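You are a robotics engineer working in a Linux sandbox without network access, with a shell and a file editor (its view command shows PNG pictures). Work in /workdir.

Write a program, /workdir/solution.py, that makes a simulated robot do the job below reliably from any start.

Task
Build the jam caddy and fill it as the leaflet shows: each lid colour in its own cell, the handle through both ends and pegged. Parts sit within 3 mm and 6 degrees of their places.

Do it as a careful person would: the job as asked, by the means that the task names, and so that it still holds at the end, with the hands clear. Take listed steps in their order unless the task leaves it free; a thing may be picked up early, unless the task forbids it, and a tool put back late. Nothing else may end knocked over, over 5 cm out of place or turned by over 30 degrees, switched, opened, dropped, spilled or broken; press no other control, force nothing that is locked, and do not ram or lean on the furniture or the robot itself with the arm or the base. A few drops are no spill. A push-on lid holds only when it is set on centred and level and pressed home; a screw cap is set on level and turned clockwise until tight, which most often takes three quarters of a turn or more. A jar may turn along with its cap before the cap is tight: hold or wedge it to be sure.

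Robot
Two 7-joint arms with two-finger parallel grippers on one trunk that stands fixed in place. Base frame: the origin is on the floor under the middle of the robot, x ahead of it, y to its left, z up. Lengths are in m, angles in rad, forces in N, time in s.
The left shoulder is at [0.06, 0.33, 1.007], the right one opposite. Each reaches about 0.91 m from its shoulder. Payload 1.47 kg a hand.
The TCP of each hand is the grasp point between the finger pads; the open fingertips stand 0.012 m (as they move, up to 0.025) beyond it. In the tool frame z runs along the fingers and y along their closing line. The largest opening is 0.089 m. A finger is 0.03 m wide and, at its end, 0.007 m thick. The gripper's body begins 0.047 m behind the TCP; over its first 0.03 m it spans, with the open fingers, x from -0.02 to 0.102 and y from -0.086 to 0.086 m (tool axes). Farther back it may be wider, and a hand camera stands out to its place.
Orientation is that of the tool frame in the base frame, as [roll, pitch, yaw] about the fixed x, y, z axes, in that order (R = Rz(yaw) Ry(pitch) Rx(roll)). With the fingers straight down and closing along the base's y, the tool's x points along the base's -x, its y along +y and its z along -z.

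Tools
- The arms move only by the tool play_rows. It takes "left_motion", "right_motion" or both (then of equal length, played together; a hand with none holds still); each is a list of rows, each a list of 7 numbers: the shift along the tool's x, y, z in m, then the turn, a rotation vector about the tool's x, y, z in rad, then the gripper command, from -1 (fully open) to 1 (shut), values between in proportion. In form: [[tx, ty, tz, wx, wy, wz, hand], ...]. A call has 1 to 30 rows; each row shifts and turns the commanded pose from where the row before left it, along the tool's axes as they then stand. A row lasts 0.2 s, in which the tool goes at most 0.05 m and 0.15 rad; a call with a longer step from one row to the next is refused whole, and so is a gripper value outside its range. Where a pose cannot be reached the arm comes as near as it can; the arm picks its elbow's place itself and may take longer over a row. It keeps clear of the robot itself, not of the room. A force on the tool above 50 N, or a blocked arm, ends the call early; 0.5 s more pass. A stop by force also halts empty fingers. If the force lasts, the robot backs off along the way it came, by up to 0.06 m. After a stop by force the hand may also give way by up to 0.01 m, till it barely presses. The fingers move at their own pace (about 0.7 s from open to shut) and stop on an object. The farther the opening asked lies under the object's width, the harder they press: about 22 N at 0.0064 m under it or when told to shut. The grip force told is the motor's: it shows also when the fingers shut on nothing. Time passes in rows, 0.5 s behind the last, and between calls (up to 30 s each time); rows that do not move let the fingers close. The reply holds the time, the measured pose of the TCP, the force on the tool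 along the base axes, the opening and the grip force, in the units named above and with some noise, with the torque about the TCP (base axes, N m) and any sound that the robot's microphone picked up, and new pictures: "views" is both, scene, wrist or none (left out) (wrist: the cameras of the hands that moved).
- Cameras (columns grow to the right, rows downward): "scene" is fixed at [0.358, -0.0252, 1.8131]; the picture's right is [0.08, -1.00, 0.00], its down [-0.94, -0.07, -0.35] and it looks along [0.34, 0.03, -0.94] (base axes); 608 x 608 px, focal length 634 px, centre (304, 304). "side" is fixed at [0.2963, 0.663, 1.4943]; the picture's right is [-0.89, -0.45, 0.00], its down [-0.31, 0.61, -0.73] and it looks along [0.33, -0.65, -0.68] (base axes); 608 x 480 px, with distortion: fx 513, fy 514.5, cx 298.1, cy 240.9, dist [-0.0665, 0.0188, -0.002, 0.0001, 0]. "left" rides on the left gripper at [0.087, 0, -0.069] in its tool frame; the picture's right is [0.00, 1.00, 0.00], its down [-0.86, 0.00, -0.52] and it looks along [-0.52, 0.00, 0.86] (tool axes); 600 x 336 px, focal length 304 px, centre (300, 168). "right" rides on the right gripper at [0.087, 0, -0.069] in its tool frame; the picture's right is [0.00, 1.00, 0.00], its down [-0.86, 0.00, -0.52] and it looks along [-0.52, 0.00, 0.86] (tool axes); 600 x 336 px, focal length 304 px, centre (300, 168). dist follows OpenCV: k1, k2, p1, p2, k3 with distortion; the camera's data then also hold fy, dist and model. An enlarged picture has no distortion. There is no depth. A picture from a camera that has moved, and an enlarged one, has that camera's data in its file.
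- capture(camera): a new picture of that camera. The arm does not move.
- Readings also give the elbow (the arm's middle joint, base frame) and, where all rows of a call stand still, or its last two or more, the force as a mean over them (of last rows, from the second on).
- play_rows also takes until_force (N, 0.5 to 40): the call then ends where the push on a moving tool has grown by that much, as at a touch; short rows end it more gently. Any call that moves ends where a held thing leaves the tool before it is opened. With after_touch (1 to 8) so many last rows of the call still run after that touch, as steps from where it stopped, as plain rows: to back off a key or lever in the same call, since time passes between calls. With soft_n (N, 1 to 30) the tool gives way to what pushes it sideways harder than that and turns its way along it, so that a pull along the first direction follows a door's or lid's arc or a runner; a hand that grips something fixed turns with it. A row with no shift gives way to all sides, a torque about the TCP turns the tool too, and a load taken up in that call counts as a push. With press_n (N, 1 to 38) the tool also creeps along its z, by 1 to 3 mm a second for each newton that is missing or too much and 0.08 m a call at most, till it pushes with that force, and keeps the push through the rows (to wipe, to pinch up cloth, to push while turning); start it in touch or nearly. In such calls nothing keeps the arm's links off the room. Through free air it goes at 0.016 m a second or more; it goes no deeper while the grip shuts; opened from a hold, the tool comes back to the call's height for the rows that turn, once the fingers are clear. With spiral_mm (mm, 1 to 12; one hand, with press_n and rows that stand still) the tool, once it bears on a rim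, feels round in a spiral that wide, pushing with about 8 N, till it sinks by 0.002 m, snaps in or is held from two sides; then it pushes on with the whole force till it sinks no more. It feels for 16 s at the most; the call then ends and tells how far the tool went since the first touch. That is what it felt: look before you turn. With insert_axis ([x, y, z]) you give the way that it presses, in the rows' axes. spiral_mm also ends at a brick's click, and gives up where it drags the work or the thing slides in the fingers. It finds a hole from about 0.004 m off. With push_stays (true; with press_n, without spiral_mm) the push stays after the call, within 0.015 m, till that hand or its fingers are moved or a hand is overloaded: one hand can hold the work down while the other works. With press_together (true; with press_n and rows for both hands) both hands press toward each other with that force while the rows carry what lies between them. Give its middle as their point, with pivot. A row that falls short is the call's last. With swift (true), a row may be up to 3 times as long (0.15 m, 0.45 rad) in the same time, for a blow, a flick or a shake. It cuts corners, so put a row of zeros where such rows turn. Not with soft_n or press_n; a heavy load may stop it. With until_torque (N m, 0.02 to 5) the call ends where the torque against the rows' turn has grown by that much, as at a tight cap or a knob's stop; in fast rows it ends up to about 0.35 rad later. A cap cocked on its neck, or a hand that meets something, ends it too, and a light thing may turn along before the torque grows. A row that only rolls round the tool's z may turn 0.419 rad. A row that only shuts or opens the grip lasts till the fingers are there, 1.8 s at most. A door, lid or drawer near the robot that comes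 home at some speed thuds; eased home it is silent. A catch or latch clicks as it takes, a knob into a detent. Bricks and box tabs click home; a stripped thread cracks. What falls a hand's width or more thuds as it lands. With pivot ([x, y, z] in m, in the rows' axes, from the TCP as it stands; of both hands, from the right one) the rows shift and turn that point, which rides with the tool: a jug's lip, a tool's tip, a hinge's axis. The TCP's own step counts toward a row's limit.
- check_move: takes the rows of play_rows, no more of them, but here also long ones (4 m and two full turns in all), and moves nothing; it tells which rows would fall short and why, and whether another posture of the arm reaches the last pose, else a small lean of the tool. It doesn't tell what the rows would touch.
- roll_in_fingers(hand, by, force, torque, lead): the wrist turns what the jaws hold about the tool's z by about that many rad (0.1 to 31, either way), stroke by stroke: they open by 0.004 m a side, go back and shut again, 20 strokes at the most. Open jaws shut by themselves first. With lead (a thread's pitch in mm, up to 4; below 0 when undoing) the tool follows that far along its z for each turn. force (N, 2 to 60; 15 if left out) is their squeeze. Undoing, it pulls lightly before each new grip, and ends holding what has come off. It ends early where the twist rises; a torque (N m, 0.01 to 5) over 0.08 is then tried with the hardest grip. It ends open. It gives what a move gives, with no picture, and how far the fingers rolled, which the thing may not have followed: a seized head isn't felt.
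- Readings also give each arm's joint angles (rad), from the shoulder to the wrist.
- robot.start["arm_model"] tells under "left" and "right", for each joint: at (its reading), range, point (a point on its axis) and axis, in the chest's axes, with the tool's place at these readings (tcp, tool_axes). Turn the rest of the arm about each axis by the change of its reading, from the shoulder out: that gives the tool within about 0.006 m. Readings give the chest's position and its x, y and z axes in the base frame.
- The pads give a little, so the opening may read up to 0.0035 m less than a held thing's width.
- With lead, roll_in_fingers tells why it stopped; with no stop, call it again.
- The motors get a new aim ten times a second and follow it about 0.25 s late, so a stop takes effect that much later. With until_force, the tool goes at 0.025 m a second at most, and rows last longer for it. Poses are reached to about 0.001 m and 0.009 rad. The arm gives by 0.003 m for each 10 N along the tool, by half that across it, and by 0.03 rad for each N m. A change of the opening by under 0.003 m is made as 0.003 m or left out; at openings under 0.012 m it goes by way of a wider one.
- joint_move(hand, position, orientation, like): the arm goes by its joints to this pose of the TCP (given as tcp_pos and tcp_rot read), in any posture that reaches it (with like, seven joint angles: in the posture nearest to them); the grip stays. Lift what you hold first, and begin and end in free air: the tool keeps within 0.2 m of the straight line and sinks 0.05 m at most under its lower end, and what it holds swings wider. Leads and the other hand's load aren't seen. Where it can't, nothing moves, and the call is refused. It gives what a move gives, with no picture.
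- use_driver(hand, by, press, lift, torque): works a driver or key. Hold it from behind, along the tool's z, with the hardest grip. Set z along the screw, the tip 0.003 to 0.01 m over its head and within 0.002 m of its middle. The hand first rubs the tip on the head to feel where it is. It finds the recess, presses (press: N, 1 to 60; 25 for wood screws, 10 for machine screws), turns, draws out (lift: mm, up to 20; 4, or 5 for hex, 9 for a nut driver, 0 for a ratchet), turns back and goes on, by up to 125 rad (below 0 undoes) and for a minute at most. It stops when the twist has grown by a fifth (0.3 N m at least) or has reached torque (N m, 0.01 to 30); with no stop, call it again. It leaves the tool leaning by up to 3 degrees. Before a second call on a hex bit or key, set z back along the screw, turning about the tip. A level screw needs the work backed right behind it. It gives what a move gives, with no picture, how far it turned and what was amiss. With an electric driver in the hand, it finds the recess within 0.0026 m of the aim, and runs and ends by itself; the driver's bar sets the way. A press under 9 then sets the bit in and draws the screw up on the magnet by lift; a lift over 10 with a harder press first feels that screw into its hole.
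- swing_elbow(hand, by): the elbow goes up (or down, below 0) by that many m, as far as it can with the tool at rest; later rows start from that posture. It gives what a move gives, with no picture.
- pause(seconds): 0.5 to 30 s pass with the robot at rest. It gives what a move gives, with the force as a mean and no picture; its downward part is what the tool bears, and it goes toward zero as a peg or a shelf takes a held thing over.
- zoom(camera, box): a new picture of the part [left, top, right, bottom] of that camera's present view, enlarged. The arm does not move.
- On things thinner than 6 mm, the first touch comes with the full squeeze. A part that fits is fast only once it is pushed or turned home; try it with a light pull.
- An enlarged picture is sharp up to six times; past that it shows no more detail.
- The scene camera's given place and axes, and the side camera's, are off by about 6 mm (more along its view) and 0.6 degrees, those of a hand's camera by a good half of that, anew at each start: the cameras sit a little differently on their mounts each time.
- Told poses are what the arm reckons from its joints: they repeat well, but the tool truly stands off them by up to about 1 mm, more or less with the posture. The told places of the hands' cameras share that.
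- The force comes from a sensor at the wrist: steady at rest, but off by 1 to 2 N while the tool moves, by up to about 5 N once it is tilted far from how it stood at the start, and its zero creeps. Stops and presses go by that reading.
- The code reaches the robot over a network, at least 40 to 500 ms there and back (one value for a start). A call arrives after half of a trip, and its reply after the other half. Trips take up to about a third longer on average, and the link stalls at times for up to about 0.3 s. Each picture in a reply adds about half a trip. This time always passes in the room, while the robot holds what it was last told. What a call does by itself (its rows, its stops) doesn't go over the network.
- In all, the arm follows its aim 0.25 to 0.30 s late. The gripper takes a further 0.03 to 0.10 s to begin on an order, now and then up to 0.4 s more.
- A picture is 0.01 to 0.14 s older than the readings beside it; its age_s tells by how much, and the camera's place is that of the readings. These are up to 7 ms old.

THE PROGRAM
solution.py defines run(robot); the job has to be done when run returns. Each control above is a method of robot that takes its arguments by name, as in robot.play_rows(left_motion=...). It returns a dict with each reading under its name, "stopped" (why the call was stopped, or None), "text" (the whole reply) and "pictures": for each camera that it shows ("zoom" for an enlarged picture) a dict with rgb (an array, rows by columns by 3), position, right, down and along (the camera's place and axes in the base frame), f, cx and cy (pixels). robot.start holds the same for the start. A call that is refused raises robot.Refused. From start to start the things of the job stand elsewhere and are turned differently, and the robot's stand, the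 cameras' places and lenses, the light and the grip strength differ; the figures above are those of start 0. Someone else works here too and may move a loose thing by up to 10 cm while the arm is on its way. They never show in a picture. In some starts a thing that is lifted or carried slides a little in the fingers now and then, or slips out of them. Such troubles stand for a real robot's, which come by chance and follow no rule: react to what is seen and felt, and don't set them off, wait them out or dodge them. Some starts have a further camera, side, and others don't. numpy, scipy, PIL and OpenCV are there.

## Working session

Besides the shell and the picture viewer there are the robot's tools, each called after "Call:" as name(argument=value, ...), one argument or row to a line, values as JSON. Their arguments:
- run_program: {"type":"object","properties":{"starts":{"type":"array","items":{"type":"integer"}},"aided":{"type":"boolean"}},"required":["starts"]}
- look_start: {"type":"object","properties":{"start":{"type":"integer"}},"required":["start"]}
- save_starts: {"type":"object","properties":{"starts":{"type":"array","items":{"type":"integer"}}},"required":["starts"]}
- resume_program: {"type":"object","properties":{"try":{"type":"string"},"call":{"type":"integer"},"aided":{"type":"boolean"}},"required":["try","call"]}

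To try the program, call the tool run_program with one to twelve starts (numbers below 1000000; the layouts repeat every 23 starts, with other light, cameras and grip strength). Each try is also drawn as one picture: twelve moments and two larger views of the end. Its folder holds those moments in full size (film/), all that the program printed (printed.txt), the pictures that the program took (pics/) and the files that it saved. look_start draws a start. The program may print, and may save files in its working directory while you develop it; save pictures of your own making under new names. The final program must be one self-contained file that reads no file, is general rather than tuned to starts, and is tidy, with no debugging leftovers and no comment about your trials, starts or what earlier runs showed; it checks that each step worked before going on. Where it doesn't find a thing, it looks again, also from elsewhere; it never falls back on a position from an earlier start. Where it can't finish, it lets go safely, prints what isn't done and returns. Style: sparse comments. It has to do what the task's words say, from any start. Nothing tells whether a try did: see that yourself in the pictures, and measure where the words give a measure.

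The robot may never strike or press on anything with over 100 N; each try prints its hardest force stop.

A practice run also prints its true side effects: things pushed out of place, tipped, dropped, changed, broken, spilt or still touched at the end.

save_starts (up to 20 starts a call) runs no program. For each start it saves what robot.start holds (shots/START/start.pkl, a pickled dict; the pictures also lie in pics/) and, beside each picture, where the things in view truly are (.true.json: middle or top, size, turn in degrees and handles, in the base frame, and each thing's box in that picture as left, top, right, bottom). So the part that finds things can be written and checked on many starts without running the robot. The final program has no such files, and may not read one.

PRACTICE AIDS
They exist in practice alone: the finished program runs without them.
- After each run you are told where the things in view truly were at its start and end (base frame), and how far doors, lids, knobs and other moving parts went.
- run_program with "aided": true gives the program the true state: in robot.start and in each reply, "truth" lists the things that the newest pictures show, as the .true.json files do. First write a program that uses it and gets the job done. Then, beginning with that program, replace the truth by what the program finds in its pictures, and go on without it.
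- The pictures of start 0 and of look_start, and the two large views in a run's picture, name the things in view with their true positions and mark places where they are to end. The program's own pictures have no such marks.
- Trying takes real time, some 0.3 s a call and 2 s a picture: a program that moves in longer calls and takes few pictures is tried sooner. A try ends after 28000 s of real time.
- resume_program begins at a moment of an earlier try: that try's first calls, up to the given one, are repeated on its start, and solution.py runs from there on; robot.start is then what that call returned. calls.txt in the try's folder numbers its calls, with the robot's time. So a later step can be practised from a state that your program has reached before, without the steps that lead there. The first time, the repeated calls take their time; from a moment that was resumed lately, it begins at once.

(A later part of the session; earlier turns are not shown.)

```bash
cd /workdir && ls && ls dev | head -50 && wc -l src/* && cat build.sh && ls runs | tail -5
```

```text
__pycache__
build.sh
dev
fit001.pkl
keep
pics
runs
shots
solution.py
src
start0
__pycache__
cases.pkl
cases.py
ctl.py
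cv.py
drops.023.json
drops.json
drops.old.json
e1.py
e2.py
e3.py
e4.py
e5.py
ed.py
ez.py
fit001.pkl
fit002.pkl
fit003.pkl
fit004.pkl
fit005.pkl
fit006.pkl
fit007.pkl
fit008.pkl
fit009.pkl
fit010.pkl
fit011.pkl
fitframe.py
geo.py
ik.py
kin.py
lg.sh
lib.py
lp.sh
mkdrops.py
mos.py
options_pegs.json.off
park.py
pegv.py
resume.json
show.py
sim.py
sol.py
sv.sh
sw.py
t1.py
t2.py
t20.py
t21.py
t22.py
t23.py
   267 src/1_geometry.py
   347 src/2_vision.py
   209 src/3_arm.py
   216 src/4_world.py
   945 src/5_job.py
   306 src/9_dev.py
  2290 total
#!/bin/bash
cd /workdir; cat src/[1-8]_*.py > solution.py
if [ "$1" = dev ]; then cat src/9_dev.py >> solution.py; fi
cp solution.py dev/sol.py
044_start218
044_start219
044_start220
044_start221
044_start222
```

```bash
cd /workdir && cat src/1_geometry.py src/3_arm.py
```

```text
"""Build the jam caddy and fill it as its leaflet shows. Lengths in mm, angles in degrees."""
import itertools
from contextlib import suppress
from functools import cached_property, lru_cache

import cv2
import numpy as np
from scipy.spatial import ConvexHull
from scipy.spatial.transform import Rotation

# ---------------------------------------------------------------- poses (4 x 4)

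norm = np.linalg.norm
inv = np.linalg.inv
UP = np.array([0.0, 0.0, 1.0])


def unit(v):
    return v / max(norm(v), 1e-9)


def span(reach, step):
    return np.arange(-(reach // step), reach // step + 1) * step


def twist(v):
    """Pose from a shift and a rotation vector, or poses from rows of them."""
    v = np.array(v, float)
    T = np.tile(np.eye(4), v.shape[:-1] + (1, 1))
    T[..., :3, :3] = Rotation.from_rotvec(v[..., 3:], degrees=True).as_matrix()
    T[..., :3, 3] = v[..., :3]
    return T


def untwist(T):
    return np.r_[T[:3, 3], Rotation.from_matrix(T[:3, :3]).as_rotvec(degrees=True)]


def shift(x=0.0, y=0.0, z=0.0):
    T = np.eye(4)
    T[:3, 3] = x, y, z
    return T


def turn(x=0.0, y=0.0, z=0.0):
    return twist([0, 0, 0, x, y, z])


def about(point, T):
    return shift(*point) @ T @ shift(*-np.asarray(point))


def apply(T, points):
    return np.asarray(points, float) @ T[..., :3, :3].swapaxes(-1, -2) + (T[:3, 3] if T.ndim == 2 else T[:, None, :3, 3])


def heading(T):
    """Turn of a thing's long (y) axis about the vertical."""
    return np.degrees(np.arctan2(-T[0, 1], T[1, 1]))


def tilt(T):
    return np.degrees(np.arccos(np.clip(T[2, 2], -1, 1)))


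def wrap(angle, period=360.0):
    return (angle + period / 2) % period - period / 2


def blend(A, B, t):
    d = untwist(inv(A) @ B)
    return A @ twist(d * t)


# ---------------------------------------------------------------- shapes

def box(x0, x1, y0, y1, z0, z1):
    return np.array(list(itertools.product((x0, x1), (y0, y1), (z0, z1))), float)


def prism(outline, y0, y1):
    return np.array([(x, y, z) for x, z in outline for y in (y0, y1)], float)


def lathe(*profile, sides=32):
    a = np.arange(sides) * 2 * np.pi / sides
    return np.vstack([np.c_[r * np.cos(a), r * np.sin(a), np.full(sides, z)] for r, z in profile])


class Shape:
    """A union of convex solids, with sample points along its edges."""

    def __init__(self, solids, step=2.0, rings=()):
        hulls = [ConvexHull(s) for s in solids]
        self.solids = [s[h.vertices] for s, h in zip(solids, hulls)]
        self.planes = [np.unique(h.equations.round(5), axis=0) for h in hulls]
        self.balls = [(s.mean(0), norm(s - s.mean(0), axis=1).max()) for s in self.solids]
        self.corners = np.vstack(self.solids)
        self.middle = (self.corners.min(0) + self.corners.max(0)) / 2
        self.radius = norm(self.corners - self.middle, axis=1).max()
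        core = self.middle + np.random.default_rng(0).uniform(-0.45, 0.45, (300, 3)) * np.ptp(self.corners, axis=0)
        self.core = core[self.distance(core) < 0][:150]
        rows = []
        for h in hulls:
            for i, j in ((i, j) for i, near in enumerate(h.neighbors) for j in near if j > i):
                n1, n2 = h.equations[i, :3], h.equations[j, :3]
                if n1 @ n2 < 0.9999:
                    a, b = h.points[np.intersect1d(h.simplices[i], h.simplices[j])]
                    length = norm(b - a)
                    count = max(1, int(length / step))
                    for t in (np.arange(count) + 0.5) / count:
                        rows.append([*(a + t * (b - a)), *((b - a) / length), *n1, *n2,
                                     n1 @ n2 < 0.6, min(1.0, length / step)])
        rows = np.array(rows)
        P, N1, N2 = rows[:, :3], rows[:, 6:9], rows[:, 9:12]
        self.skin = np.vstack([P, self.corners])
        buried = (self.distance(P + 0.4 * N1 - 0.1 * N2) < 0) | (self.distance(P + 0.4 * N2 - 0.1 * N1) < 0)
        rows = [rows[~buried]]
        for centre, radius, up in rings:
            c, s = np.cos(np.arange(20) * np.pi / 10), np.sin(np.arange(20) * np.pi / 10)
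            rows.append(np.c_[centre + radius * np.c_[c, s, 0 * c], -s, c, 0 * c,
                              np.tile([0, 0, up, 0, 0, up, 1, 1.5], (20, 1))])
        rows = np.vstack(rows)
        self.points, self.tangents, self.n1, self.n2 = (rows[:, k:k + 3] for k in (0, 3, 6, 9))
        self.sharp, self.weight = rows[:, 12] > 0, rows[:, 13]

    def distance(self, points):
        """A lower bound of each point's distance; below 0 inside."""
        return np.min([(points @ p[:, :3].T + p[:, 3]).max(1) for p in self.planes], axis=0)

    def hides(self, points, eye, margin):
        hidden = np.zeros(len(points), bool)
        rays = eye - points
        length2 = (rays ** 2).sum(1)
        for planes, (centre, radius) in zip(self.planes, self.balls):
            if (planes[:, :3] @ eye + planes[:, 3]).max() < 8:
                continue
            t = np.clip(((centre - points) * rays).sum(1) / length2, 0, 1)
            k = np.flatnonzero((norm(points + t[:, None] * rays - centre, axis=1) < radius + 4) & ~hidden)
            if len(k):
                a = points[k] @ planes[:, :3].T + planes[:, 3] - margin
                b = rays[k] @ planes[:, :3].T
                t = -a / np.where(np.abs(b) < 1e-9, 1e-9, b)
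                hidden[k] = np.where(b < 0, t, 0).max(1).clip(0) < np.where(b >= 0, t, 1).min(1).clip(None, 1)
        return hidden


def gap(shape_a, pose_a, shape_b, pose_b):
    """Clearance between two placed shapes, up to 30."""
    best = 30.0
    for a, b, T in ((shape_a, shape_b, inv(pose_b) @ pose_a), (shape_b, shape_a, inv(pose_a) @ pose_b)):
        if norm(apply(T, a.middle) - b.middle) > a.radius + b.radius + best:
            break
        P = apply(T, a.skin)
        P = P[((P > b.corners.min(0) - best) & (P < b.corners.max(0) + best)).all(1)]
        if len(P):
            best = min(best, b.distance(P).min())
    return best


def apart(shape, A, B):
    return norm(apply(A, shape.corners) - apply(B, shape.corners), axis=1).max()


# The caddy's axes: x across it (away from the robot), y along it, z up from its underside.
BOARD_Z, BOARD_THICK, BOARD_HALF = 731.0, 9.0, np.array([260, 470])
FLOOR, WALL, PEAK = 8.0, 46.0, 127.8
GABLE_IN, GABLE_OUT = 85.4, 93.3
SLAT_X, NOTCH_Y, CELL_X, CELL_Y = 59.15, 27.85, 30.8, 55.65
NOTCH_Z, HOLE_Z, PEG_Y = 17.0, 108.7, 102.0
PLANK_H, JAR_H, PEG_SHAFT, PEG_H = 34.0, 58.0, 22.0, 40.0
BOTH = (1, -1)


def frame_solids():
    solids = [box(-70.4, 70.4, -GABLE_OUT, GABLE_OUT, 0, FLOOR)]
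    for s in BOTH:
        inner, outer, rib = s * GABLE_IN, s * GABLE_OUT, s * 80.5
        solids += [box(-70.2, 70.2, inner, outer, FLOOR, WALL),
                   prism([(-52.3, WALL), (52.3, WALL), (22, 99.9), (-22, 99.9)], inner, outer),
                   prism([(-22, 117.5), (22, 117.5), (15, PEAK), (-15, PEAK)], inner, outer)]
        for t in BOTH:
            solids += [box(t * 63.3, t * 70.2, rib, inner, FLOOR, WALL),
                       box(t * 6.5, t * 55.0, rib, inner, FLOOR, WALL),
                       box(t * 8.6, t * 22, inner, outer, 99.9, 117.5)]
    return solids


def rails(inner, half_length):
    return Shape([box(s * inner, s * (inner + 6.8), -half_length, half_length, 0, 12) for s in BOTH])


SHAPES = {
    "board": Shape([box(-1, 1, -1, 1, -1, 0) * (*BOARD_HALF, BOARD_THICK)], step=40),
    "frame": Shape(frame_solids()),
    "slat": Shape([np.vstack([box(-3.4, 3.4, -83.7, 83.7, 1, 33), box(-2.4, 2.4, -84.7, 84.7, 1, 33),
                              box(-2.4, 2.4, -83.7, 83.7, 0, PLANK_H)])]),
    "long divider": Shape([box(-5.9, 5.9, -84.7, 84.7, 0, 16.7), box(-5.9, 5.9, -24.2, 24.2, 16.7, PLANK_H)]
                          + [box(-5.9, 5.9, s * 31.5, s * 84.7, 16.7, PLANK_H) for s in BOTH]),
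    "short divider": Shape([box(-2.9, 2.9, -54.5, 54.5, 17.3, PLANK_H)]
                           + [box(-2.9, 2.9, s * 6.6, s * 54.5, 0, 17.3) for s in BOTH]),
    "jar": Shape([lathe((21, 0), (23, 2), (23, 43), (21, 45)), lathe((23, 45), (23, 57.3), (22.3, JAR_H))]),
    "handle": Shape([np.vstack([box(-8, 8, -116.7, 116.7, 2.1, 13.9), box(-5.9, 5.9, -116.7, 116.7, 0, 16),
                                box(-5.7, 5.7, -119, 119, 3.5, 12.5), box(-4.5, 4.5, -119, 119, 2.3, 13.7)])],
                    rings=[((0, s * PEG_Y, z), 3.3, up) for s in BOTH for z, up in ((16, 1), (0, -1))]),
    "peg": Shape([lathe((2, 0), (3, 2), (3, PEG_SHAFT), sides=16),
                  lathe((6.8, PEG_SHAFT), (6.8, PEG_H - 1.3), (5.5, PEG_H), sides=24)], step=1.0),
}
ROUND = ("jar", "peg")
# What bears a round thing's colour: the lid, the head.
MARKS = {"jar": Shape(SHAPES["jar"].solids[1:]), "peg": Shape(SHAPES["peg"].solids[1:])}
HOLDERS = {
    "slat": rails(4.4, 50), "long divider": rails(6.9, 50), "short divider": rails(3.9, 40),
    "handle": Shape([box(-15, 15, s * 66, s * 77, -10, 0) for s in BOTH]),
    "peg": Shape([lathe((10.5, -1), (10.5, 20))]),
}
# The standing leaflet and the wall on the right, in the board's axes.
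SURROUNDINGS = Shape([prism([(75, 0), (220, 275), (230, 0)], -215, 215), box(-500, 300, -560, -520, 0, 700)], step=40)

# ---------------------------------------------------------------- the hand

OPEN = 89.0
POINT_DOWN = turn(y=180)
HAND_CAMERA = shift(87, 0, -69) @ turn(y=-31.21) @ turn(z=90)


def tip_reach(opening):
    """How far the fingertips stand beyond the TCP."""
    return np.sqrt(58 ** 2 - (opening / 2 - 7) ** 2) - 33.1


@lru_cache(maxsize=None)
def hand_shape(opening):
    y, z = opening / 2, tip_reach(opening)
    corner_y, corner_z = np.interp(opening, (0, 46, OPEN), (55, 73, 87)), np.interp(opening, (0, OPEN), (-36, -62))
    solids = [np.vstack([box(-21, 21, -48, 48, -47, -48), box(-29, 29, -50, 50, -90, -91),
                         box(-38, 38, -44, 44, -145, -146)]),
              lathe((46, -146), (50, -290), sides=8),
              box(-56, -28, -17, 17, -120, -79),
              prism([(95, -63), (111, -86), (88, -98), (74, -75)], -14, 14),
              prism([(33, -126), (33, -112), (80, -82), (87, -92)], -6, 6)]
    for s in BOTH:
        knuckle = box(-1, 1, s * (y + 3), s * (y + 18), z - 52, z - 37)
        solids += [box(-15.5, 15.5, s * y, s * (y + 6.5), z - 38, z),
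                   box(-8.5, 8.5, s * (y + 5), s * (y + 12.5), z - 40, z - 7),
                   np.vstack([knuckle * (13, 1, 1), box(-13, 13, s * 12, s * 28, -60, -55)]),
                   np.vstack([knuckle * (8, 1, 1),
                              box(-8, 8, s * (corner_y - 10), s * corner_y, corner_z - 8, corner_z + 3),
                              box(-8, 8, s * 44, s * 50, corner_z - 25, corner_z - 20)])]
    return Shape(solids, step=4.0)


def hand_at(opening):
    return hand_shape(int(round(np.clip(opening, 0, OPEN))))


class Thing:
    """pose is in the axes of parent (the robot if None, a hand's name, another thing); goal in those of base."""

    def __init__(self, kind, pose, colour=None, shape=None, parent=None):
        self.kind, self.pose, self.colour, self.parent = kind, pose, colour, parent
        self.shape = shape or SHAPES[kind]
        self.name = f"{colour} jar" if kind == "jar" else kind
        self.base = self.goal = self.home = None
        self.misses = 0


# ---------------------------------------------------------------- the robot

UPPER_ARM, FOREARM, WRIST_BACK, WRIST_SIDE = 297.7, 351.2, 247.0, 76.0


class Trouble(Exception):
    """A step that could not be finished."""


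def tool(yaw, lean=0.0):
    """Fingers down. At yaw 90 the camera is on the right, at 180 on the far side; leaning raises it."""
    return turn(z=yaw) @ POINT_DOWN @ turn(y=lean)


def raised(T, height):
    return shift(z=height) @ T


def withdrawn(T, distance, slant=False):
    """The tool drawn back as straight up as its pads allow, or slantwise along its fingers."""
    way = -T[:3, 2] if slant else UP - T[2, 1] * T[:3, 1]
    return shift(*(distance * way / norm(way))) @ T


def camera_at(eye, target, yaw):
    """The tool's pose that points its camera from the eye at the target."""
    along = unit(target - eye)
    right = turn(z=yaw)[:3, 1]
    right = unit(right - along * (right @ along))
    T = shift(*eye)
    T[:3, :3] = np.c_[right, np.cross(along, right), along]
    return T @ inv(HAND_CAMERA)


def steps_between(A, B, stride):
    """Poses from A to B; the hand turns by way of yaw 180, where the wrist has room."""
    a, b = heading(A) % 360, heading(B) % 360
    RA, RB = turn(z=-a) @ shift(*-A[:3, 3]) @ A, turn(z=-b) @ shift(*-B[:3, 3]) @ B
    angle = abs(b - a) + norm(untwist(inv(RA) @ RB)[3:])
    count = max(1, int(np.ceil(max(norm(B[:3, 3] - A[:3, 3]) / stride, angle / 7.5))))
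    return [shift(*(A[:3, 3] + t * (B[:3, 3] - A[:3, 3]))) @ turn(z=a + t * (b - a)) @ blend(RA, RB, t)
            for t in np.arange(1, count + 1) / count]


class Hand:
    def __init__(self, rig, side, start):
        self.rig, self.side, self.sign = rig, side, 1 if side == "left" else -1
        self.shoulder = (np.array(start["chest position"]) + start["arm_model"][side]["point"][1]) * 1000
        self.command, self.load, self.width = -1.0, None, 0.0
        self.read(start)
        self.aim = self.pose

    def read(self, reply):
        if f"{self.side}_tcp_pos" in reply:
            self.pose = shift(*np.array(reply[f"{self.side}_tcp_pos"]) * 1000)
            self.pose[:3, :3] = Rotation.from_euler("xyz", reply[f"{self.side}_tcp_rot"]).as_matrix()
            self.opening = reply[f"{self.side}_width"] * 1000
            self.force = np.array(reply.get(f"{self.side}_mean force", reply[f"{self.side}_ft_force"]))
            self.joints = np.array(reply[f"{self.side}_joint angles"])
            self.elbow = np.array(reply[f"{self.side}_elbow"]) * 1000

    def wrist(self, T):
        """From the shoulder to the end of the forearm."""
        back = apply(T, (0, 0, -WRIST_BACK)) - self.shoulder
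        return back - WRIST_SIDE * unit(back - T[:3, 2] * (back @ T[:3, 2]))

    def spare_reach(self, T):
        return UPPER_ARM + FOREARM - norm(self.wrist(T))

    def wrist_bend(self, T):
        """The angle from the forearm to the tool, with the elbow on top. Near 0 the arm flails."""
        wrist = self.wrist(T)
        length = norm(wrist)
        corner = np.arccos(np.clip((length ** 2 + FOREARM ** 2 - UPPER_ARM ** 2) / (2 * length * FOREARM), -1, 1))
        pitch = np.arcsin(wrist[2] / length) - corner - 0.22
        return np.degrees(np.arccos(np.r_[np.cos(pitch) * unit(wrist[:2]), np.sin(pitch)] @ T[:3, 2]))

    def bearing(self, T):
        x, y, _ = apply(T, (0, 0, -WRIST_BACK)) - self.shoulder
        return np.degrees(np.arctan2(y, x))

    def wrist_turn(self, T):
        return heading(T) % 360 - 180 - self.bearing(T)

    def within_reach(self, T):
        while self.spare_reach(T) < 15:
            T = shift(*(5 * unit(self.shoulder[:2] - T[:2, 3]))) @ T
        return T

    def play(self, steps, guard=None):
        """Play rows. Tells whether they ended at a touch."""
        rows = [[*map(float, s[:3] / 1000), *map(float, np.radians(s[3:])), self.command] for s in steps]
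        options = {f"{self.side}_motion": rows} | ({"until_force": guard} if guard else {})
        stopped = self.rig.call("play_rows", **options)["stopped"] or ""
        if self.load and ("left the tool" in stopped or self.opening < self.width / 2):
            self.aim, thing, self.load = self.pose, self.load, None
            raise Trouble(f"the {thing.name} has slipped from the fingers")
        if "blocked" in stopped or (stopped and not guard and "left the tool" not in stopped):
            self.aim = self.pose
            raise Trouble(f"the {self.side} arm has met something")
        return bool(stopped)

    def move(self, *poses, stride=40.0, guard=None, rest=0):
        """Go through the poses, stopping at a push of guard newtons. Tells whether the hand got there."""
        path = [self.aim]
        for T in poses:
            path += steps_between(path[-1], T, stride)
        steps = [untwist(inv(A) @ B) for A, B in zip(path, path[1:])] + rest * [np.zeros(6)]
        stopped = any(self.play(steps[i:i + 30], guard) for i in range(0, len(steps), 30))
        passed = [blend(A, B, t) for A, B in zip(path, path[1:]) for t in np.linspace(0, 1, 41)] if stopped else path[-1:]
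        aim = min(passed, key=lambda T: norm(untwist(inv(T) @ self.pose)))
        miss = untwist(inv(aim) @ self.pose)
        on_track = norm(miss[:3]) < 3.5 and norm(miss[3:]) < 1.5
        self.aim = aim if on_track else self.pose
        return on_track and not stopped

    def step(self, by, **options):
        return self.move(shift(*by) @ self.aim, **options)

    def trim(self, T, point, way):
        """Bring a point of the tool as near to its place, across way, as the arm's steps of a millimetre allow."""
        for _ in range(2):
            angles = untwist(T @ inv(self.pose))[3:]
            angles[np.abs(angles) < 0.33] = 0
            swing = turn(*angles)
            off = apply(T, point) - self.pose[:3, 3] - apply(swing, self.pose[:3, :3] @ point)
            off = np.where(np.abs(off) < 0.6 + np.abs(way), 0, np.round(off))
            if not (off.any() or angles.any()):
                break
            self.move(shift(*(self.aim[:3, 3] + off)) @ swing @ shift(*-self.aim[:3, 3]) @ self.aim, guard=5)

    def feel(self):
        self.play(np.zeros((3, 6)))
        return self.force

    def grip(self, opening):
        self.command = float(np.clip(1 - 2 * opening / OPEN, -1, 1))
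        self.play(np.zeros((1, 6)))

    def pinch(self, width, loosely=False):
        """Shut the fingers. Tells whether something of that width is between them; if not, they open again."""
        before = self.opening
        self.grip(0)
        least, most = (2.5, width + 6) if loosely else (max(width - 3.5, width / 2), width + 2)
        if least < self.opening < most:
            return True
        self.grip(before)
        return False

    def hold(self, thing, pose, width):
        thing.parent, thing.pose, self.load, self.width = self.side, pose, thing, min(self.opening, width)

    def tuck(self):
        """Raise an elbow that has drifted outward."""
        outward = self.sign * unit(np.cross(UP, self.wrist(self.pose)))
        if (self.elbow - self.shoulder) @ outward > 50:
            self.rig.call("swing_elbow", hand=self.side, by=0.1)

    def repose(self, T):
        """Go to T by the joints, ending with the elbow on top."""
        turns = np.radians([-self.bearing(T), self.wrist_turn(T)]) * self.sign
        try:
            self.rig.call("joint_move", hand=self.side, position=(T[:3, 3] / 1000).tolist(),
                          orientation=Rotation.from_matrix(T[:3, :3]).as_euler("xyz").tolist(),
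                          like=[float(turns[0]), 0.0, 0.0, 1.8, 0.0, 1.3, float(turns[1])])
        except Trouble:
            return False
        self.aim = self.pose
        return norm(self.pose[:3, 3] - T[:3, 3]) < 10


class Rig:
    def __init__(self, robot):
        self.robot = robot
        self.hands = {side: Hand(self, side, robot.start) for side in ("left", "right")}
        self.mounts = {camera: Mount() for camera in ("scene", "left", "right")}
        self.lenses = {camera: View(camera, robot.start["pictures"][camera], mount, {})
                       for camera, mount in self.mounts.items()}

    def call(self, name, **arguments):
        try:
            reply = getattr(self.robot, name)(**arguments)
        except self.robot.Refused as refusal:
            raise Trouble(f"a call was refused ({refusal})") from refusal
        for hand in self.hands.values():
            hand.read(reply)
        return reply

    def look(self, camera, points=None, most=4.0):
        """A new picture, enlarged onto the points if any are given."""
        lens = self.lenses[camera]
        size = lens.size
        if points is not None:
            if camera in self.hands:
                lens.told = self.hands[camera].pose @ HAND_CAMERA
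            uv = lens.project(points)[0].clip(0, lens.size)
            low, high = uv.min(0), uv.max(0)
            size = lens.size * np.clip(((high - low + 16) / lens.size).max(), 1 / most, 1)
        if size[0] < 0.9 * lens.size[0]:
            corner = ((low + high - size) / 2).clip(0, lens.size - size)
            reply = self.call("zoom", camera=camera, box=[int(round(v)) for v in (*corner, *(corner + size))])
            picture = reply["pictures"]["zoom"]
        else:
            picture = self.call("capture", camera=camera)["pictures"][camera]
        view = View(camera, picture, lens.mount, {s: (h.pose, h.opening) for s, h in self.hands.items()}, lens)
        lens.cream = view.cream
        return view
```

```bash
cd /workdir; sed -n 1,480p src/5_job.py
```

```text
# ---------------------------------------------------------------- grasps

# Width between the pads, then the choices: fingertip height, offset along the thing, lean of the hand.
GRASPS = {
    "slat": (6.8, (15,), (0,), (25, 20, 15, 30)),
    "long divider": (11.8, (15,), (0, -8), (20, 15, 25)),
    "short divider": (5.8, (15,), (31, 27, 35), (20, 15, 25)),
    "jar": (45.0, (43, 46, 48), (0,), (10, 0, 20)),
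    "handle": (16.0, (-2, 2), (95,), (10, 0, 20)),
}
TOP, FLANK, BOTTOM = 0, 1, 2


def grasp(width, height, offset, lean):
    """The tool's pose in the axes of a thing that it pinches across x."""
    height += 15.5 * np.sin(np.radians(abs(lean)))
    return shift(0, offset, height) @ tool(90, lean) @ shift(z=-tip_reach(width))


def grasps(kind, side):
    """The width and the tool's pose, in the thing's axes, of each grasp from that side of it."""
    if side == TOP and kind == "peg":  # At the edge of the pads, so that they can pass beside an end of the frame.
        return [(14.0, shift(z=28 + lean / 8) @ tool(90, lean) @ shift(x=offset, z=-tip_reach(14)))
                for lean in (10, 20, 30) for offset in (-9.5, 11)]
    if side == TOP:
        width, *choices = GRASPS[kind]
        return [(width, grasp(width, *choice)) for choice in itertools.product(*choices)]
    if kind in ROUND:
        width, height, depth = (46.0, 19, 10) if kind == "jar" else (6.0, 1, 3)
        return [(width, shift(z=height) @ tool(90, s * 90 + lean) @ shift(z=depth - tip_reach(width)))
                for lean in (0, 12, -12) for s in BOTH if side == FLANK]
    thick, length, high = np.ptp(SHAPES[kind].corners, axis=0)
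    width, depth = (high, thick) if side == FLANK else (thick, high)
    return [(width, shift(z=high / 2) @ turn(y=s * 90 * side) @ grasp(width, max(1 - depth / 2, -8), offset, lean))
            for offset in (length / 2 - 17, 17 - length / 2, 0) for lean in (0, 10) for s in BOTH]


def spins(kind):
    """The turns that leave a thing looking the same."""
    return [turn(z=a) for a in range(0, 360, 15 if kind in ROUND else 180)]


def cheapest(options):
    return min(options, key=lambda option: option[0], default=(np.inf,))


def cramped(room):
    return (max(0, 5 - room) / 1.6) ** 2


# ---------------------------------------------------------------- the job

# Heights over its goal: where a thing is aimed from, and where it meets a rim.
RIMS = {"slat": (42, 38), "long divider": (42, 38), "short divider": (38, 34), "jar": (44, 36), "peg": (34, 21)}
# How far short of its goal a thing stops: the handle for a new grip, a peg for a turn.
SHORT, PEG_TURN = {"handle": (0, -18, 0), "peg": (0, 0, 14)}, 75
NUDGES = ((1, 0), (-1, 0), (0, 1), (0, -1), (1, 1), (-1, -1), (-1, 1), (1, -1), (2, 0), (-2, 0), (0, 2), (0, -2))
# The six ranges over which a thing may have slid: in the fingers, and in the caddy.
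SLIDES = {kind: (0, span(21, 1.5), span(14, 2), 0 if kind == "jar" else span(14, 2), 0, 0) for kind in SHAPES}
PLAY = {"handle": (0, span(14, 1), 0, 0, 0, 0), "peg": (span(8, 2), span(8, 2), np.arange(0, 15, 1.5), 0, 0, 0)}
# The two directions in which the nudges go.
LEVEL, UPRIGHT, AHEAD = np.array([((-1, 0, 0), (0, 1, 0)), ((1, 0, 0), (0, 0, 1)), ((-1, 0, 0), (-0.5, 0, 0))])
TRAVEL_Z = BOARD_Z + PEAK + 25
WORKPLACE = (-180, 0, 0)
USELESS, IN_PLACE = 9.0, 4.0


class Job:
    def __init__(self, robot):
        self.rig = Rig(robot)
        self.hands = self.left, self.right = tuple(self.rig.hands.values())
        self.world, self.racks, self.parts, self.done = [], {}, [], []
        self.board = self.frame = None
        self.earlier = 3 * [None]

    def other(self, hand):
        return self.right if hand is self.left else self.left

    def nearest_hand(self, point):
        return self.left if point[1] > self.frame.pose[1, 3] else self.right

    def place(self, thing):
        if thing.parent is None:
            return thing.pose
        if isinstance(thing.parent, str):
            return self.rig.hands[thing.parent].pose @ thing.pose
        return self.place(thing.parent) @ thing.pose

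    def attach(self, thing, parent):
        pose = self.place(thing)
        thing.pose, thing.parent = inv(self.place(parent)) @ pose if parent else pose, parent

    def lose(self, thing):
        self.attach(thing, None)
        self.world.remove(thing)

    def misfit(self, thing):
        """How far a thing is from its goal, and the spin that brings its axes round to the goal's."""
        off = inv(self.place(thing.base) @ thing.goal) @ self.place(thing)
        spin = turn(z=-(heading(off) if thing.kind in ROUND else 180 * round(heading(off) / 180)))
        return apart(thing.shape, off @ spin, np.eye(4)), spin

    # ------------------------------------------------------------ planning

    def clearance(self, shape, T, thing=None):
        """The room round a shape at T. The board's height is well known, so it may come closer."""
        return min(gap(shape, T, SURROUNDINGS, self.board.pose),
                   *(gap(shape, T, o.shape, self.place(o)) + 3 * (o is self.board) for o in self.world if o is not thing))

    def strain(self, hand, T, opening, thing=None):
        """How awkward a pose of the hand is, by reach, wrist, slant, nearness to the wall and clearance."""
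        spare, outward = hand.spare_reach(T), -apply(inv(self.board.pose) @ T, (0, 0, -WRIST_BACK))[1]
        cost = sum(max(0, excess) ** 2 for excess in (
            (45 - spare) / 14, (14 - spare) / 2, (abs(hand.wrist_turn(T)) - 95) / 24,
            (abs(heading(T) % 360 - 180) - 140) / 8, (30 - hand.wrist_bend(T)) / 5, (134 - tilt(T)) / 3.5,
            (outward - 400) / 18))
        if cost < USELESS + 6:
            cost += cramped(self.clearance(hand_at(opening), T, thing))
        return cost

    def way_down(self, T, opening, thing):
        """What the freer way down to T adds to its strain, and whether that way is the slanting one."""
        def room(distance, slant=False):
            return self.clearance(hand_at(opening), withdrawn(T, distance, slant), thing)

        return min((max(0, cramped(min(room(d, slant) for d in range(15, 140, 15))) - cramped(room(0))) + slant / 2, slant)
                   for slant in (False, True))

    def easiest(self, picks, play, limit, thing=None):
        """The cheapest (cost, hand, width, tool) under the limit, with strain and way down counted in, and its slant."""
        best = (limit,)
        for cost, hand, width, T in sorted(picks, key=lambda pick: pick[0]):
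            if cost < best[0]:
                cost += self.strain(hand, T, width + play, thing)
            if cost < best[0]:
                detour, slant = self.way_down(T, width + play, thing)
                best = cheapest([best, (cost + detour, hand, width, T, slant)])
        return best

    def post(self, hand, thing):
        """Where the hand's camera sees the other hand set the thing in."""
        if thing.kind == "peg":
            end = apply(self.frame.pose, (0, thing.goal[1, 3], PEAK))
            return camera_at(end + (-30, 240 * hand.sign, 150), end - 20 * UP, -85 * hand.sign)
        aside = hand.sign * (70 if thing.kind == "short divider" else np.clip(1.4 * thing.goal[1, 3] * hand.sign, 0, 140))
        middle = self.frame.pose[:3, 3]
        return camera_at(middle + (-140, 210 * hand.sign + aside, 275), middle + (0, aside / 2, 60), -70 * hand.sign)

    def ending(self, hand, thing, width, H):
        """The strain of setting the thing in with this grasp, its goal spun to suit, and the tool there."""
        options, post = [], self.post(self.other(hand), thing)
        for goal in (thing.goal @ spin for spin in spins(thing.kind)):
            T = self.place(thing.base) @ shift(*SHORT.get(thing.kind, (0, 0, 0))) @ goal @ H
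            cost = self.strain(hand, T, width + 8, thing)
            if thing.kind == "handle" and (hand is self.left or (goal @ H)[1, 3] > -80):
                cost = np.inf
            if thing.kind == "peg" and cost < USELESS + 5:
                turned = self.frame.pose @ thing.base.goal @ goal @ turn(z=-PEG_TURN * hand.sign) @ H
                cost = max(cost, self.strain(hand, turned, width + 8, thing))
            if cost < USELESS:
                room = min(gap(hand_at(OPEN), raised(T, z), hand_at(OPEN), post) for z in (50, 110))
                cost += (max(0, 25 - room) / 8) ** 2
            options.append((cost, goal, T))
        return cheapest(options)

    def choose(self, thing):
        """Hand, width, tool, slant and thing in tool for the easiest pick, if possible one that suits the goal too."""
        hands = sorted(self.hands, key=lambda hand: -hand.sign * (thing.pose[1, 3] - self.frame.pose[1, 3]))
        rolls = (0,) if thing.kind in ROUND else (0, 5, -5)
        for (side, direct), hand in itertools.product(((TOP, 1), (TOP, 0), (FLANK, 0), (BOTTOM, 0)), hands):
            options = []
            for rank, (width, H) in enumerate(grasps(thing.kind, side)):
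                end, _, liked = self.ending(hand, thing, width, H) if direct else (0, None, tool(180))
                if end < USELESS:
                    tools = [(roll, thing.pose @ spin @ shift(z=6) @ turn(y=roll) @ shift(z=-6) @ H)
                             for spin in spins(thing.kind) for roll in rolls]
                    picks = [(abs(roll) / 4 + 1 - T[:3, 2] @ liked[:3, 2]
                              + abs(heading(T) % 360 - heading(liked) % 360) / 300, hand, width, T) for roll, T in tools]
                    cost, *pick = self.easiest(picks, 16, USELESS - 1, thing)
                    if pick:
                        options.append((max(cost, end) + 0.3 * min(cost, end) + 0.05 * rank, *pick, inv(H)))
                    if cheapest(options)[0] < 0.6:
                        break
            cost, *best = cheapest(options)
            if cost < USELESS + 2:
                return best
        return None

    def choose_anyhow(self, thing):
        """The same for any pinch from above, however askew or far off the thing lies."""
        x, y, _ = thing.pose[:3, 2 if thing.kind in ROUND else 1]
        axes = shift(*apply(thing.pose, thing.shape.middle)) @ turn(z=np.degrees(np.arctan2(-x, y)))
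        options, skin = [], apply(inv(axes) @ thing.pose, thing.shape.skin)
        pitch, angle = (3, 15) if thing.kind == "peg" else (8, 90)
        places = [(spin, offset) for spin in range(0, 360, angle)
                  for offset in span(apply(turn(z=-spin), skin)[:, 1].max() + 4, pitch)]
        for (spin, offset), roll, lean in itertools.product(places, (0, 15, -15), (*span(40, 20), 54, -54)):
            centre = turn(z=spin) @ shift(y=offset)
            near = apply(inv(centre), skin)
            near = near[np.abs(near[:, 1]) < 15]
            for height in np.arange(near[:, 2].min() + 1, near[:, 2].mean(), 5) if len(near) else ():
                tip = centre @ shift(z=height + 15.5 * np.sin(np.radians(abs(lean))) + abs(roll) / 3)
                tip = tip @ turn(y=roll) @ tool(90, lean)
                P = apply(inv(tip), skin)
                within = P[(np.abs(P[:, 0]) < 13) & (P[:, 2] < -2.5), 1]
                touched = P[(np.abs(P[:, 0]) < 18) & (P[:, 2] < 2), 1]
                if len(within) and np.ptp(touched) - 2 < np.ptp(within) < 65:
                    width, middle = np.ptp(within), (within.min() + within.max()) / 2
                    cost = (abs(offset) / 30 + (height - near[:, 2].min()) / 5 + min(2, (lean / 30) ** 2) + abs(roll) / 8
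                            + min(spin % 180, -spin % 180) / 45 + 2 * (np.ptp(touched) - width) ** 2)
                    options += [(cost + abs(aside) / 8, width, axes @ tip @ shift(0, middle + aside, -tip_reach(width)))
                                for aside in span(4, 4)]
        for choosiness in (1, 0.2):
            picks = [(choosiness * (cost + 3 * (hand is not self.nearest_hand(thing.home))), hand, width, T)
                     for cost, width, T in options for hand in self.hands]
            _, *pick = self.easiest(picks, 12, USELESS + 6)
            if pick:
                return *pick, inv(pick[2]) @ thing.pose
        raise Trouble(f"there is no way to take the {thing.name}")

    def meeting(self, giver, thing):
        """Where the held thing is to be for the other hand to take it, and that hand's width and grasp."""
        taker, S, options = self.other(giver), inv(thing.pose), []
        middle = shift(self.frame.pose[0, 3], self.frame.pose[1, 3], TRAVEL_Z + 70)
        for side in (TOP, FLANK):
            for width, plain in grasps(thing.kind, side):
                end = min(self.ending(taker, thing, width, plain)[0], 20) if side == TOP else 40
                for H in (spin @ plain for spin in spins(thing.kind)):
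                    up = -S[:3, 2] - H[:3, 2]
                    room = min(gap(hand_at(giver.opening + 12), S @ shift(z=-a), hand_at(width + 16), H @ shift(z=-b))
                               for a, b in ((0, 0), (0, 35), (35, 0))) if norm(up) > 1.1 else 0
                    if room > 3:
                        ahead = unit(np.cross(H[:3, 2] - S[:3, 2] + (S - H)[:3, 3] / 300, up)) * giver.sign
                        axes = np.eye(4)
                        axes[:3, :3] = ahead, np.cross(unit(up), ahead), unit(up)
                        for angle in span(45, 15):
                            M = middle @ turn(z=angle) @ axes @ shift(*-(S + H)[:3, 3] / 2)
                            cost = max(self.strain(h, M @ G, width, thing) for h, G in ((giver, S), (taker, H)))
                            if cost < USELESS:
                                options.append((cost + end + (angle / 25) ** 2 + 20 / room, M, width, H))
        return cheapest(options)[1:]

    # ------------------------------------------------------------ moving

    def on_own_side(self, hand, T):
        return hand.sign * (T[1, 3] - self.frame.pose[1, 3]) > 100

    def above(self, hand, T):
        body = [hand_at(0).corners, hand_at(OPEN).corners]
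        if hand.load:
            body.append(apply(hand.load.pose, hand.load.shape.corners))
        return hand.within_reach(raised(T, max(0.0, TRAVEL_Z - apply(T, np.vstack(body))[:, 2].min())))

    def roomy(self, hand, T):
        """Whether the hand can come down to T without feeling its way."""
        return tilt(T) > 148 and self.clearance(hand_at(hand.opening), T, hand.load) > 10

    def travel(self, hand, T):
        """Go to T over the top of everything."""
        hand.tuck()
        if apart(hand_at(0), hand.pose, T) < 25:
            hand.move(T)
        else:
            start, stride = self.above(hand, hand.aim), 30 if hand.load else 45
            across = [self.above(hand, S) for S in steps_between(start, self.above(hand, T), 0.9 * stride)]
            if self.roomy(hand, T) or across[-1][2, 3] < T[2, 3] + 5:
                hand.move(start, *across, T, stride=stride)
            elif hand.move(start, *across, stride=stride):
                hand.move(T, guard=8)
            hand.tuck()
        if norm((hand.pose - T)[:3, 3]) > 1.5:
            hand.feel()
        if norm((hand.pose - T)[:3, 3]) > 15:
            raise Trouble(f"the {hand.side} hand does not get where it is sent")
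        hand.aim = shift(*(hand.pose - hand.aim)[:3, 3]) @ hand.aim

    def park(self, hand):
        """Take the hand out of the way, and what it holds to a place over the board."""
        T = shift(400, 150 * hand.sign, 850) @ tool(180 - 90 * hand.sign)
        if hand.load:
            place = apply(self.board.pose, (-170, 230 * hand.sign, 0)) - hand.aim[:3, 3]
            self.travel(hand, self.above(hand, shift(*place) @ hand.aim))
        elif apart(hand_at(0), hand.pose, T) > 20:
            if hand.pose[0, 3] > 500 and abs(hand.joints[6]) < 2.3:
                self.travel(hand, self.above(hand, T))
            elif hand.pose[0, 3] > 500:
                hand.move(raised(hand.aim, max(0.0, 980 - hand.aim[2, 3])), guard=10)
                hand.repose(raised(T, 130))
            if not hand.repose(T):
                self.travel(hand, T)

    def watch(self, hand, thing):
        T = self.post(hand, thing)
        if apart(hand_at(0), hand.pose, T) > 20:
            self.travel(hand, T)

    # ------------------------------------------------------------ seeing

    def thirds(self):
        """Overlapping pictures of the table, with both hands out of them."""
        for hand in self.hands:
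            self.park(hand)
        return [self.rig.look("scene", apply(self.board.pose, box(-280, 80, y - 260, y + 260, 0, 40)))
                for y in span(260, 260)]

    def circle(self, hand, point, sides=4):
        """Pictures of a point from several sides."""
        views = []
        for yaw, lean, distance in ((90, 42, 270), (100, 0, 230), (180, 20, 200), (255, 10, 230))[:sides]:
            T = tool(yaw * hand.sign, lean)
            T = shift(*(point - apply(T @ HAND_CAMERA, (0, 0, distance)))) @ T
            T = self.above(hand, T)
            while gap(hand_at(OPEN), T, SURROUNDINGS, self.board.pose) < 25:
                T = shift(*(10 * unit(np.array([550, 0]) - T[:2, 3]))) @ T
            if hand.wrist_bend(T) > 12:
                self.travel(hand, T)
                views.append(self.rig.look(hand.side))
        return views

    def survey(self):
        """Find the board and the frame with the scene camera."""
        for hand in self.hands[::-1]:
            self.park(hand)
        self.rig.mounts["scene"].pose = np.eye(4)
        self.board = Thing("board", shift(790, 0, BOARD_Z), "cream")
        _, self.board.pose = match(self.rig.look("scene"), self.board, [], [self.board.pose], 150, span(8, 1), 3.0)[0]
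        self.frame = Thing("frame", self.board.pose, "wood")
        self.world = [self.board, self.frame]
        search(self.thirds(), self.frame, self.world)

    def find_parts(self):
        things, views = [Thing(kind, self.frame.pose, colour) for kind, colour in PARTS], self.thirds()
        for thing in things:
            if search(views, thing, self.world):
                self.world.append(thing)
        for thing in things:
            if thing not in self.world:
                self.locate(thing)
        self.racks = {t: Thing("holder", t.pose, shape=HOLDERS[t.kind]) for t in things if t.kind in HOLDERS}
        self.world += self.racks.values()
        self.earlier = views
        return sorted(things, key=lambda thing: thing.pose[0, 3])

    def read_leaflet(self):
        leaflet = apply(self.board.pose, box(50, 250, -250, 200, 0, 150))
        plan = read_plan(self.rig.look("scene", leaflet), self.board.pose)
        for y in (-100, 0):
            if not plan:
                eye, target = apply(self.board.pose, [(-110, y, 300), (110, y, 60)])
                self.travel(self.right, self.right.within_reach(camera_at(eye, target, 290)))
                plan = read_plan(self.rig.look("right"), self.board.pose)
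        if not plan:
            raise Trouble("the leaflet cannot be read")
        return plan

    def calibrate(self, hand, sides):
        """Find how the hand's camera sits, from views of the frame."""
        views = self.circle(hand, self.frame.pose[:3, 3] + 60 * UP, sides)
        self.park(hand)
        if not (views and register(views, self.frame, self.world)):
            raise Trouble("the frame does not match its pictures")

    def calibrate_scene(self):
        """Find how the scene camera sits, and correct what it showed of the board."""
        frame, mount = self.frame, self.rig.mounts["scene"]
        view = self.rig.look("scene", apply(frame.pose, 1.3 * frame.shape.corners))
        error = shift(*(frame.pose - scan([view], frame, self.world, span(45, 1.5), span(45, 1.5), 0, 0, 0, 0))[:3, 3])
        mount.pose, self.board.pose = inv(view.told) @ error @ view.pose, error @ self.board.pose
        if fit([view], [frame], self.world, {mount: SCENE_MOUNT}, COARSE)[frame][0] < 0.6:
            raise Trouble("the frame does not match its picture")

    def check_frame(self):
        """Find the frame again, and bring it back if it has been moved and its ends are free."""
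        frame = self.frame
        view = self.rig.look("scene", apply(frame.pose, box(-180, 180, -210, 210, 0, PEAK)))
        for reach, angle in ((12, 4), (110, 30)):
            start = scan([view], frame, self.world, span(reach, 2), span(reach, 2), 0, 0, 0, span(angle, 1.5))
            if settle([view], frame, self.world, [(frame.pose, FINE), (start, COARSE)], ON_BOARD)[0] > 0.55:
                if all(thing.kind != "handle" for thing in self.done):
                    self.draw_frame_near(20)
                return
        raise Trouble("the frame is not to be seen")

    def glance(self, hand, thing, *reaches):
        """Whether the hand's picture agrees with a loose thing being within one of these reaches of its place."""
        view = self.rig.look(hand.side)
        return hidden(view, thing, self.world) or any(sight(view, thing, self.world, reach) for reach in reaches)

    def behold(self, hand, thing):
        """Find a loose thing from over it, also if it has been moved."""
        if not self.glance(hand, thing, 30, 130):
            if thing is not self.frame:
                self.lose(thing)
            raise Trouble(f"the {thing.name} is not to be seen")

    def views_round(self, point, sides=4):
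        hand = self.nearest_hand(point)
        self.park(self.other(hand))
        views = self.circle(hand, point, sides)
        self.park(hand)
        return views

    def fell_home(self, thing):
        """Whether a thing that was lost just over its goal has dropped into it."""
        goal = self.place(thing.base) @ thing.goal
        if norm((goal - thing.pose)[:3, 3]) > 60:
            return False
        views = self.views_round(apply(goal, thing.shape.middle))
        share, tint = settle(views, thing, self.world, [(goal, FINE)], IN_CADDY)
        return share > 0.7 and tint > 0.4

    def lookouts(self, last):
        """Pictures to search, each with an earlier one if there is any: the scene camera's, then the hands'."""
        yield zip(self.thirds(), self.earlier)
        points = apply(self.board.pose, [(-110, y, 0) for y in (-330, -140, 140, 330)])
        for point in sorted(points, key=lambda point: norm(point - last)):
            yield [(view, None) for view in self.views_round(point, 2)]

    def locate(self, thing):
        """Search for a thing that has fallen or was not seen, however it lies."""
        last, tried = thing.pose, []
        if thing.base and self.fell_home(thing):
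            return self.world.append(thing)
        for pictures in self.lookouts(last[:3, 3]):
            found = [stray for view, before in pictures for stray in strays(view, thing, self.world, before)]
            for _, point, view, pixels in sorted(found, key=lambda stray: -stray[0])[:4]:
                if all(norm(point - other) > 30 for other in tried):
                    tried.append(point)
                    if recognise(self.views_round(point) + [view], thing, self.world, pixels):
                        return self.world.append(thing)
        thing.pose = last
        raise Trouble(f"the {thing.name} is not to be found")

    def recover(self, thing):
        """Find a lost thing, and any loose part that it has struck away."""
        views = self.thirds()
        for part in [part for part in self.parts if part in self.world and part.parent is None]:
            view = facing(views, part.pose)
            if not (hidden(view, part, self.world) or sight(view, part, self.world)):
                self.world.remove(part)
        self.locate(thing)
        for part in self.parts:
            if part not in self.world:
                with suppress(Trouble):
                    self.locate(part)

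    def inspect(self, hand, thing):
        """Measure the frame and a thing held over it or set in it, with three cameras."""
        points = np.vstack([apply(self.place(t), t.shape.corners) for t in (thing, self.frame)])
        views = [self.rig.look(hand.side, None if hand.load else points),
                 self.rig.look(self.other(hand).side, points), self.rig.look("scene", points)]
        free = {self.frame: (2, 2, 0.3, 0, 0, 1.5)}
        if thing.base is not self.frame:
            free[thing.base] = (0.5, 1, 0.5, 0.3, 1, 0.3) if thing.kind == "peg" else (0.5, 0.5, 0.1, 0, 0.5, 0.3)
        free[thing] = IN_CADDY if thing is not hand.load else HANGING if thing.kind == "jar" else IN_HAND
        nudges = dict(zip(views, (OWN_VIEW, FAR_VIEW, FAR_VIEW)))
        for t, spread in free.items():
            starts = [(scan(views, t, self.world, *PLAY[t.kind]), FINE)] if t.kind in PLAY else [(t.pose, COARSE)]
            if t is hand.load:
                starts = [(t.pose, COARSE), (scan(views, t, self.world, *SLIDES[t.kind]), FINE)]
            settle(views, t, self.world, [(t.pose, FINE), *starts], spread)
            if t is self.frame:
                fit(views, [t], self.world, {t: spread} | nudges)
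        tally = fit(views, list(free), self.world, free | nudges)
        if tally[self.frame][0] < 0.5:
            raise Trouble("the frame is not where it was")
        if tally[thing][0] < 0.45:
            raise Trouble(f"the {thing.name} is not where it should be")

    # ------------------------------------------------------------ taking

    def approach(self, hand, thing, width, T, play, slant=False, loosely=False):
        """Look at a loose thing from above and from near by, and pinch it. T is the tool for where it was last seen."""
        planned = thing.pose
        posts = [hand.within_reach(withdrawn(T, distance, slant)) for distance in range(75, 176, 20)]
        self.travel(hand, next((S for S in posts if self.clearance(hand_at(hand.opening), S) > 10), posts[-1]))
        self.behold(hand, thing)
        if thing.kind in ROUND:
            thing.pose = shift(*(thing.pose - planned)[:3, 3]) @ planned
        if apart(thing.shape, planned, thing.pose) > 20:
```

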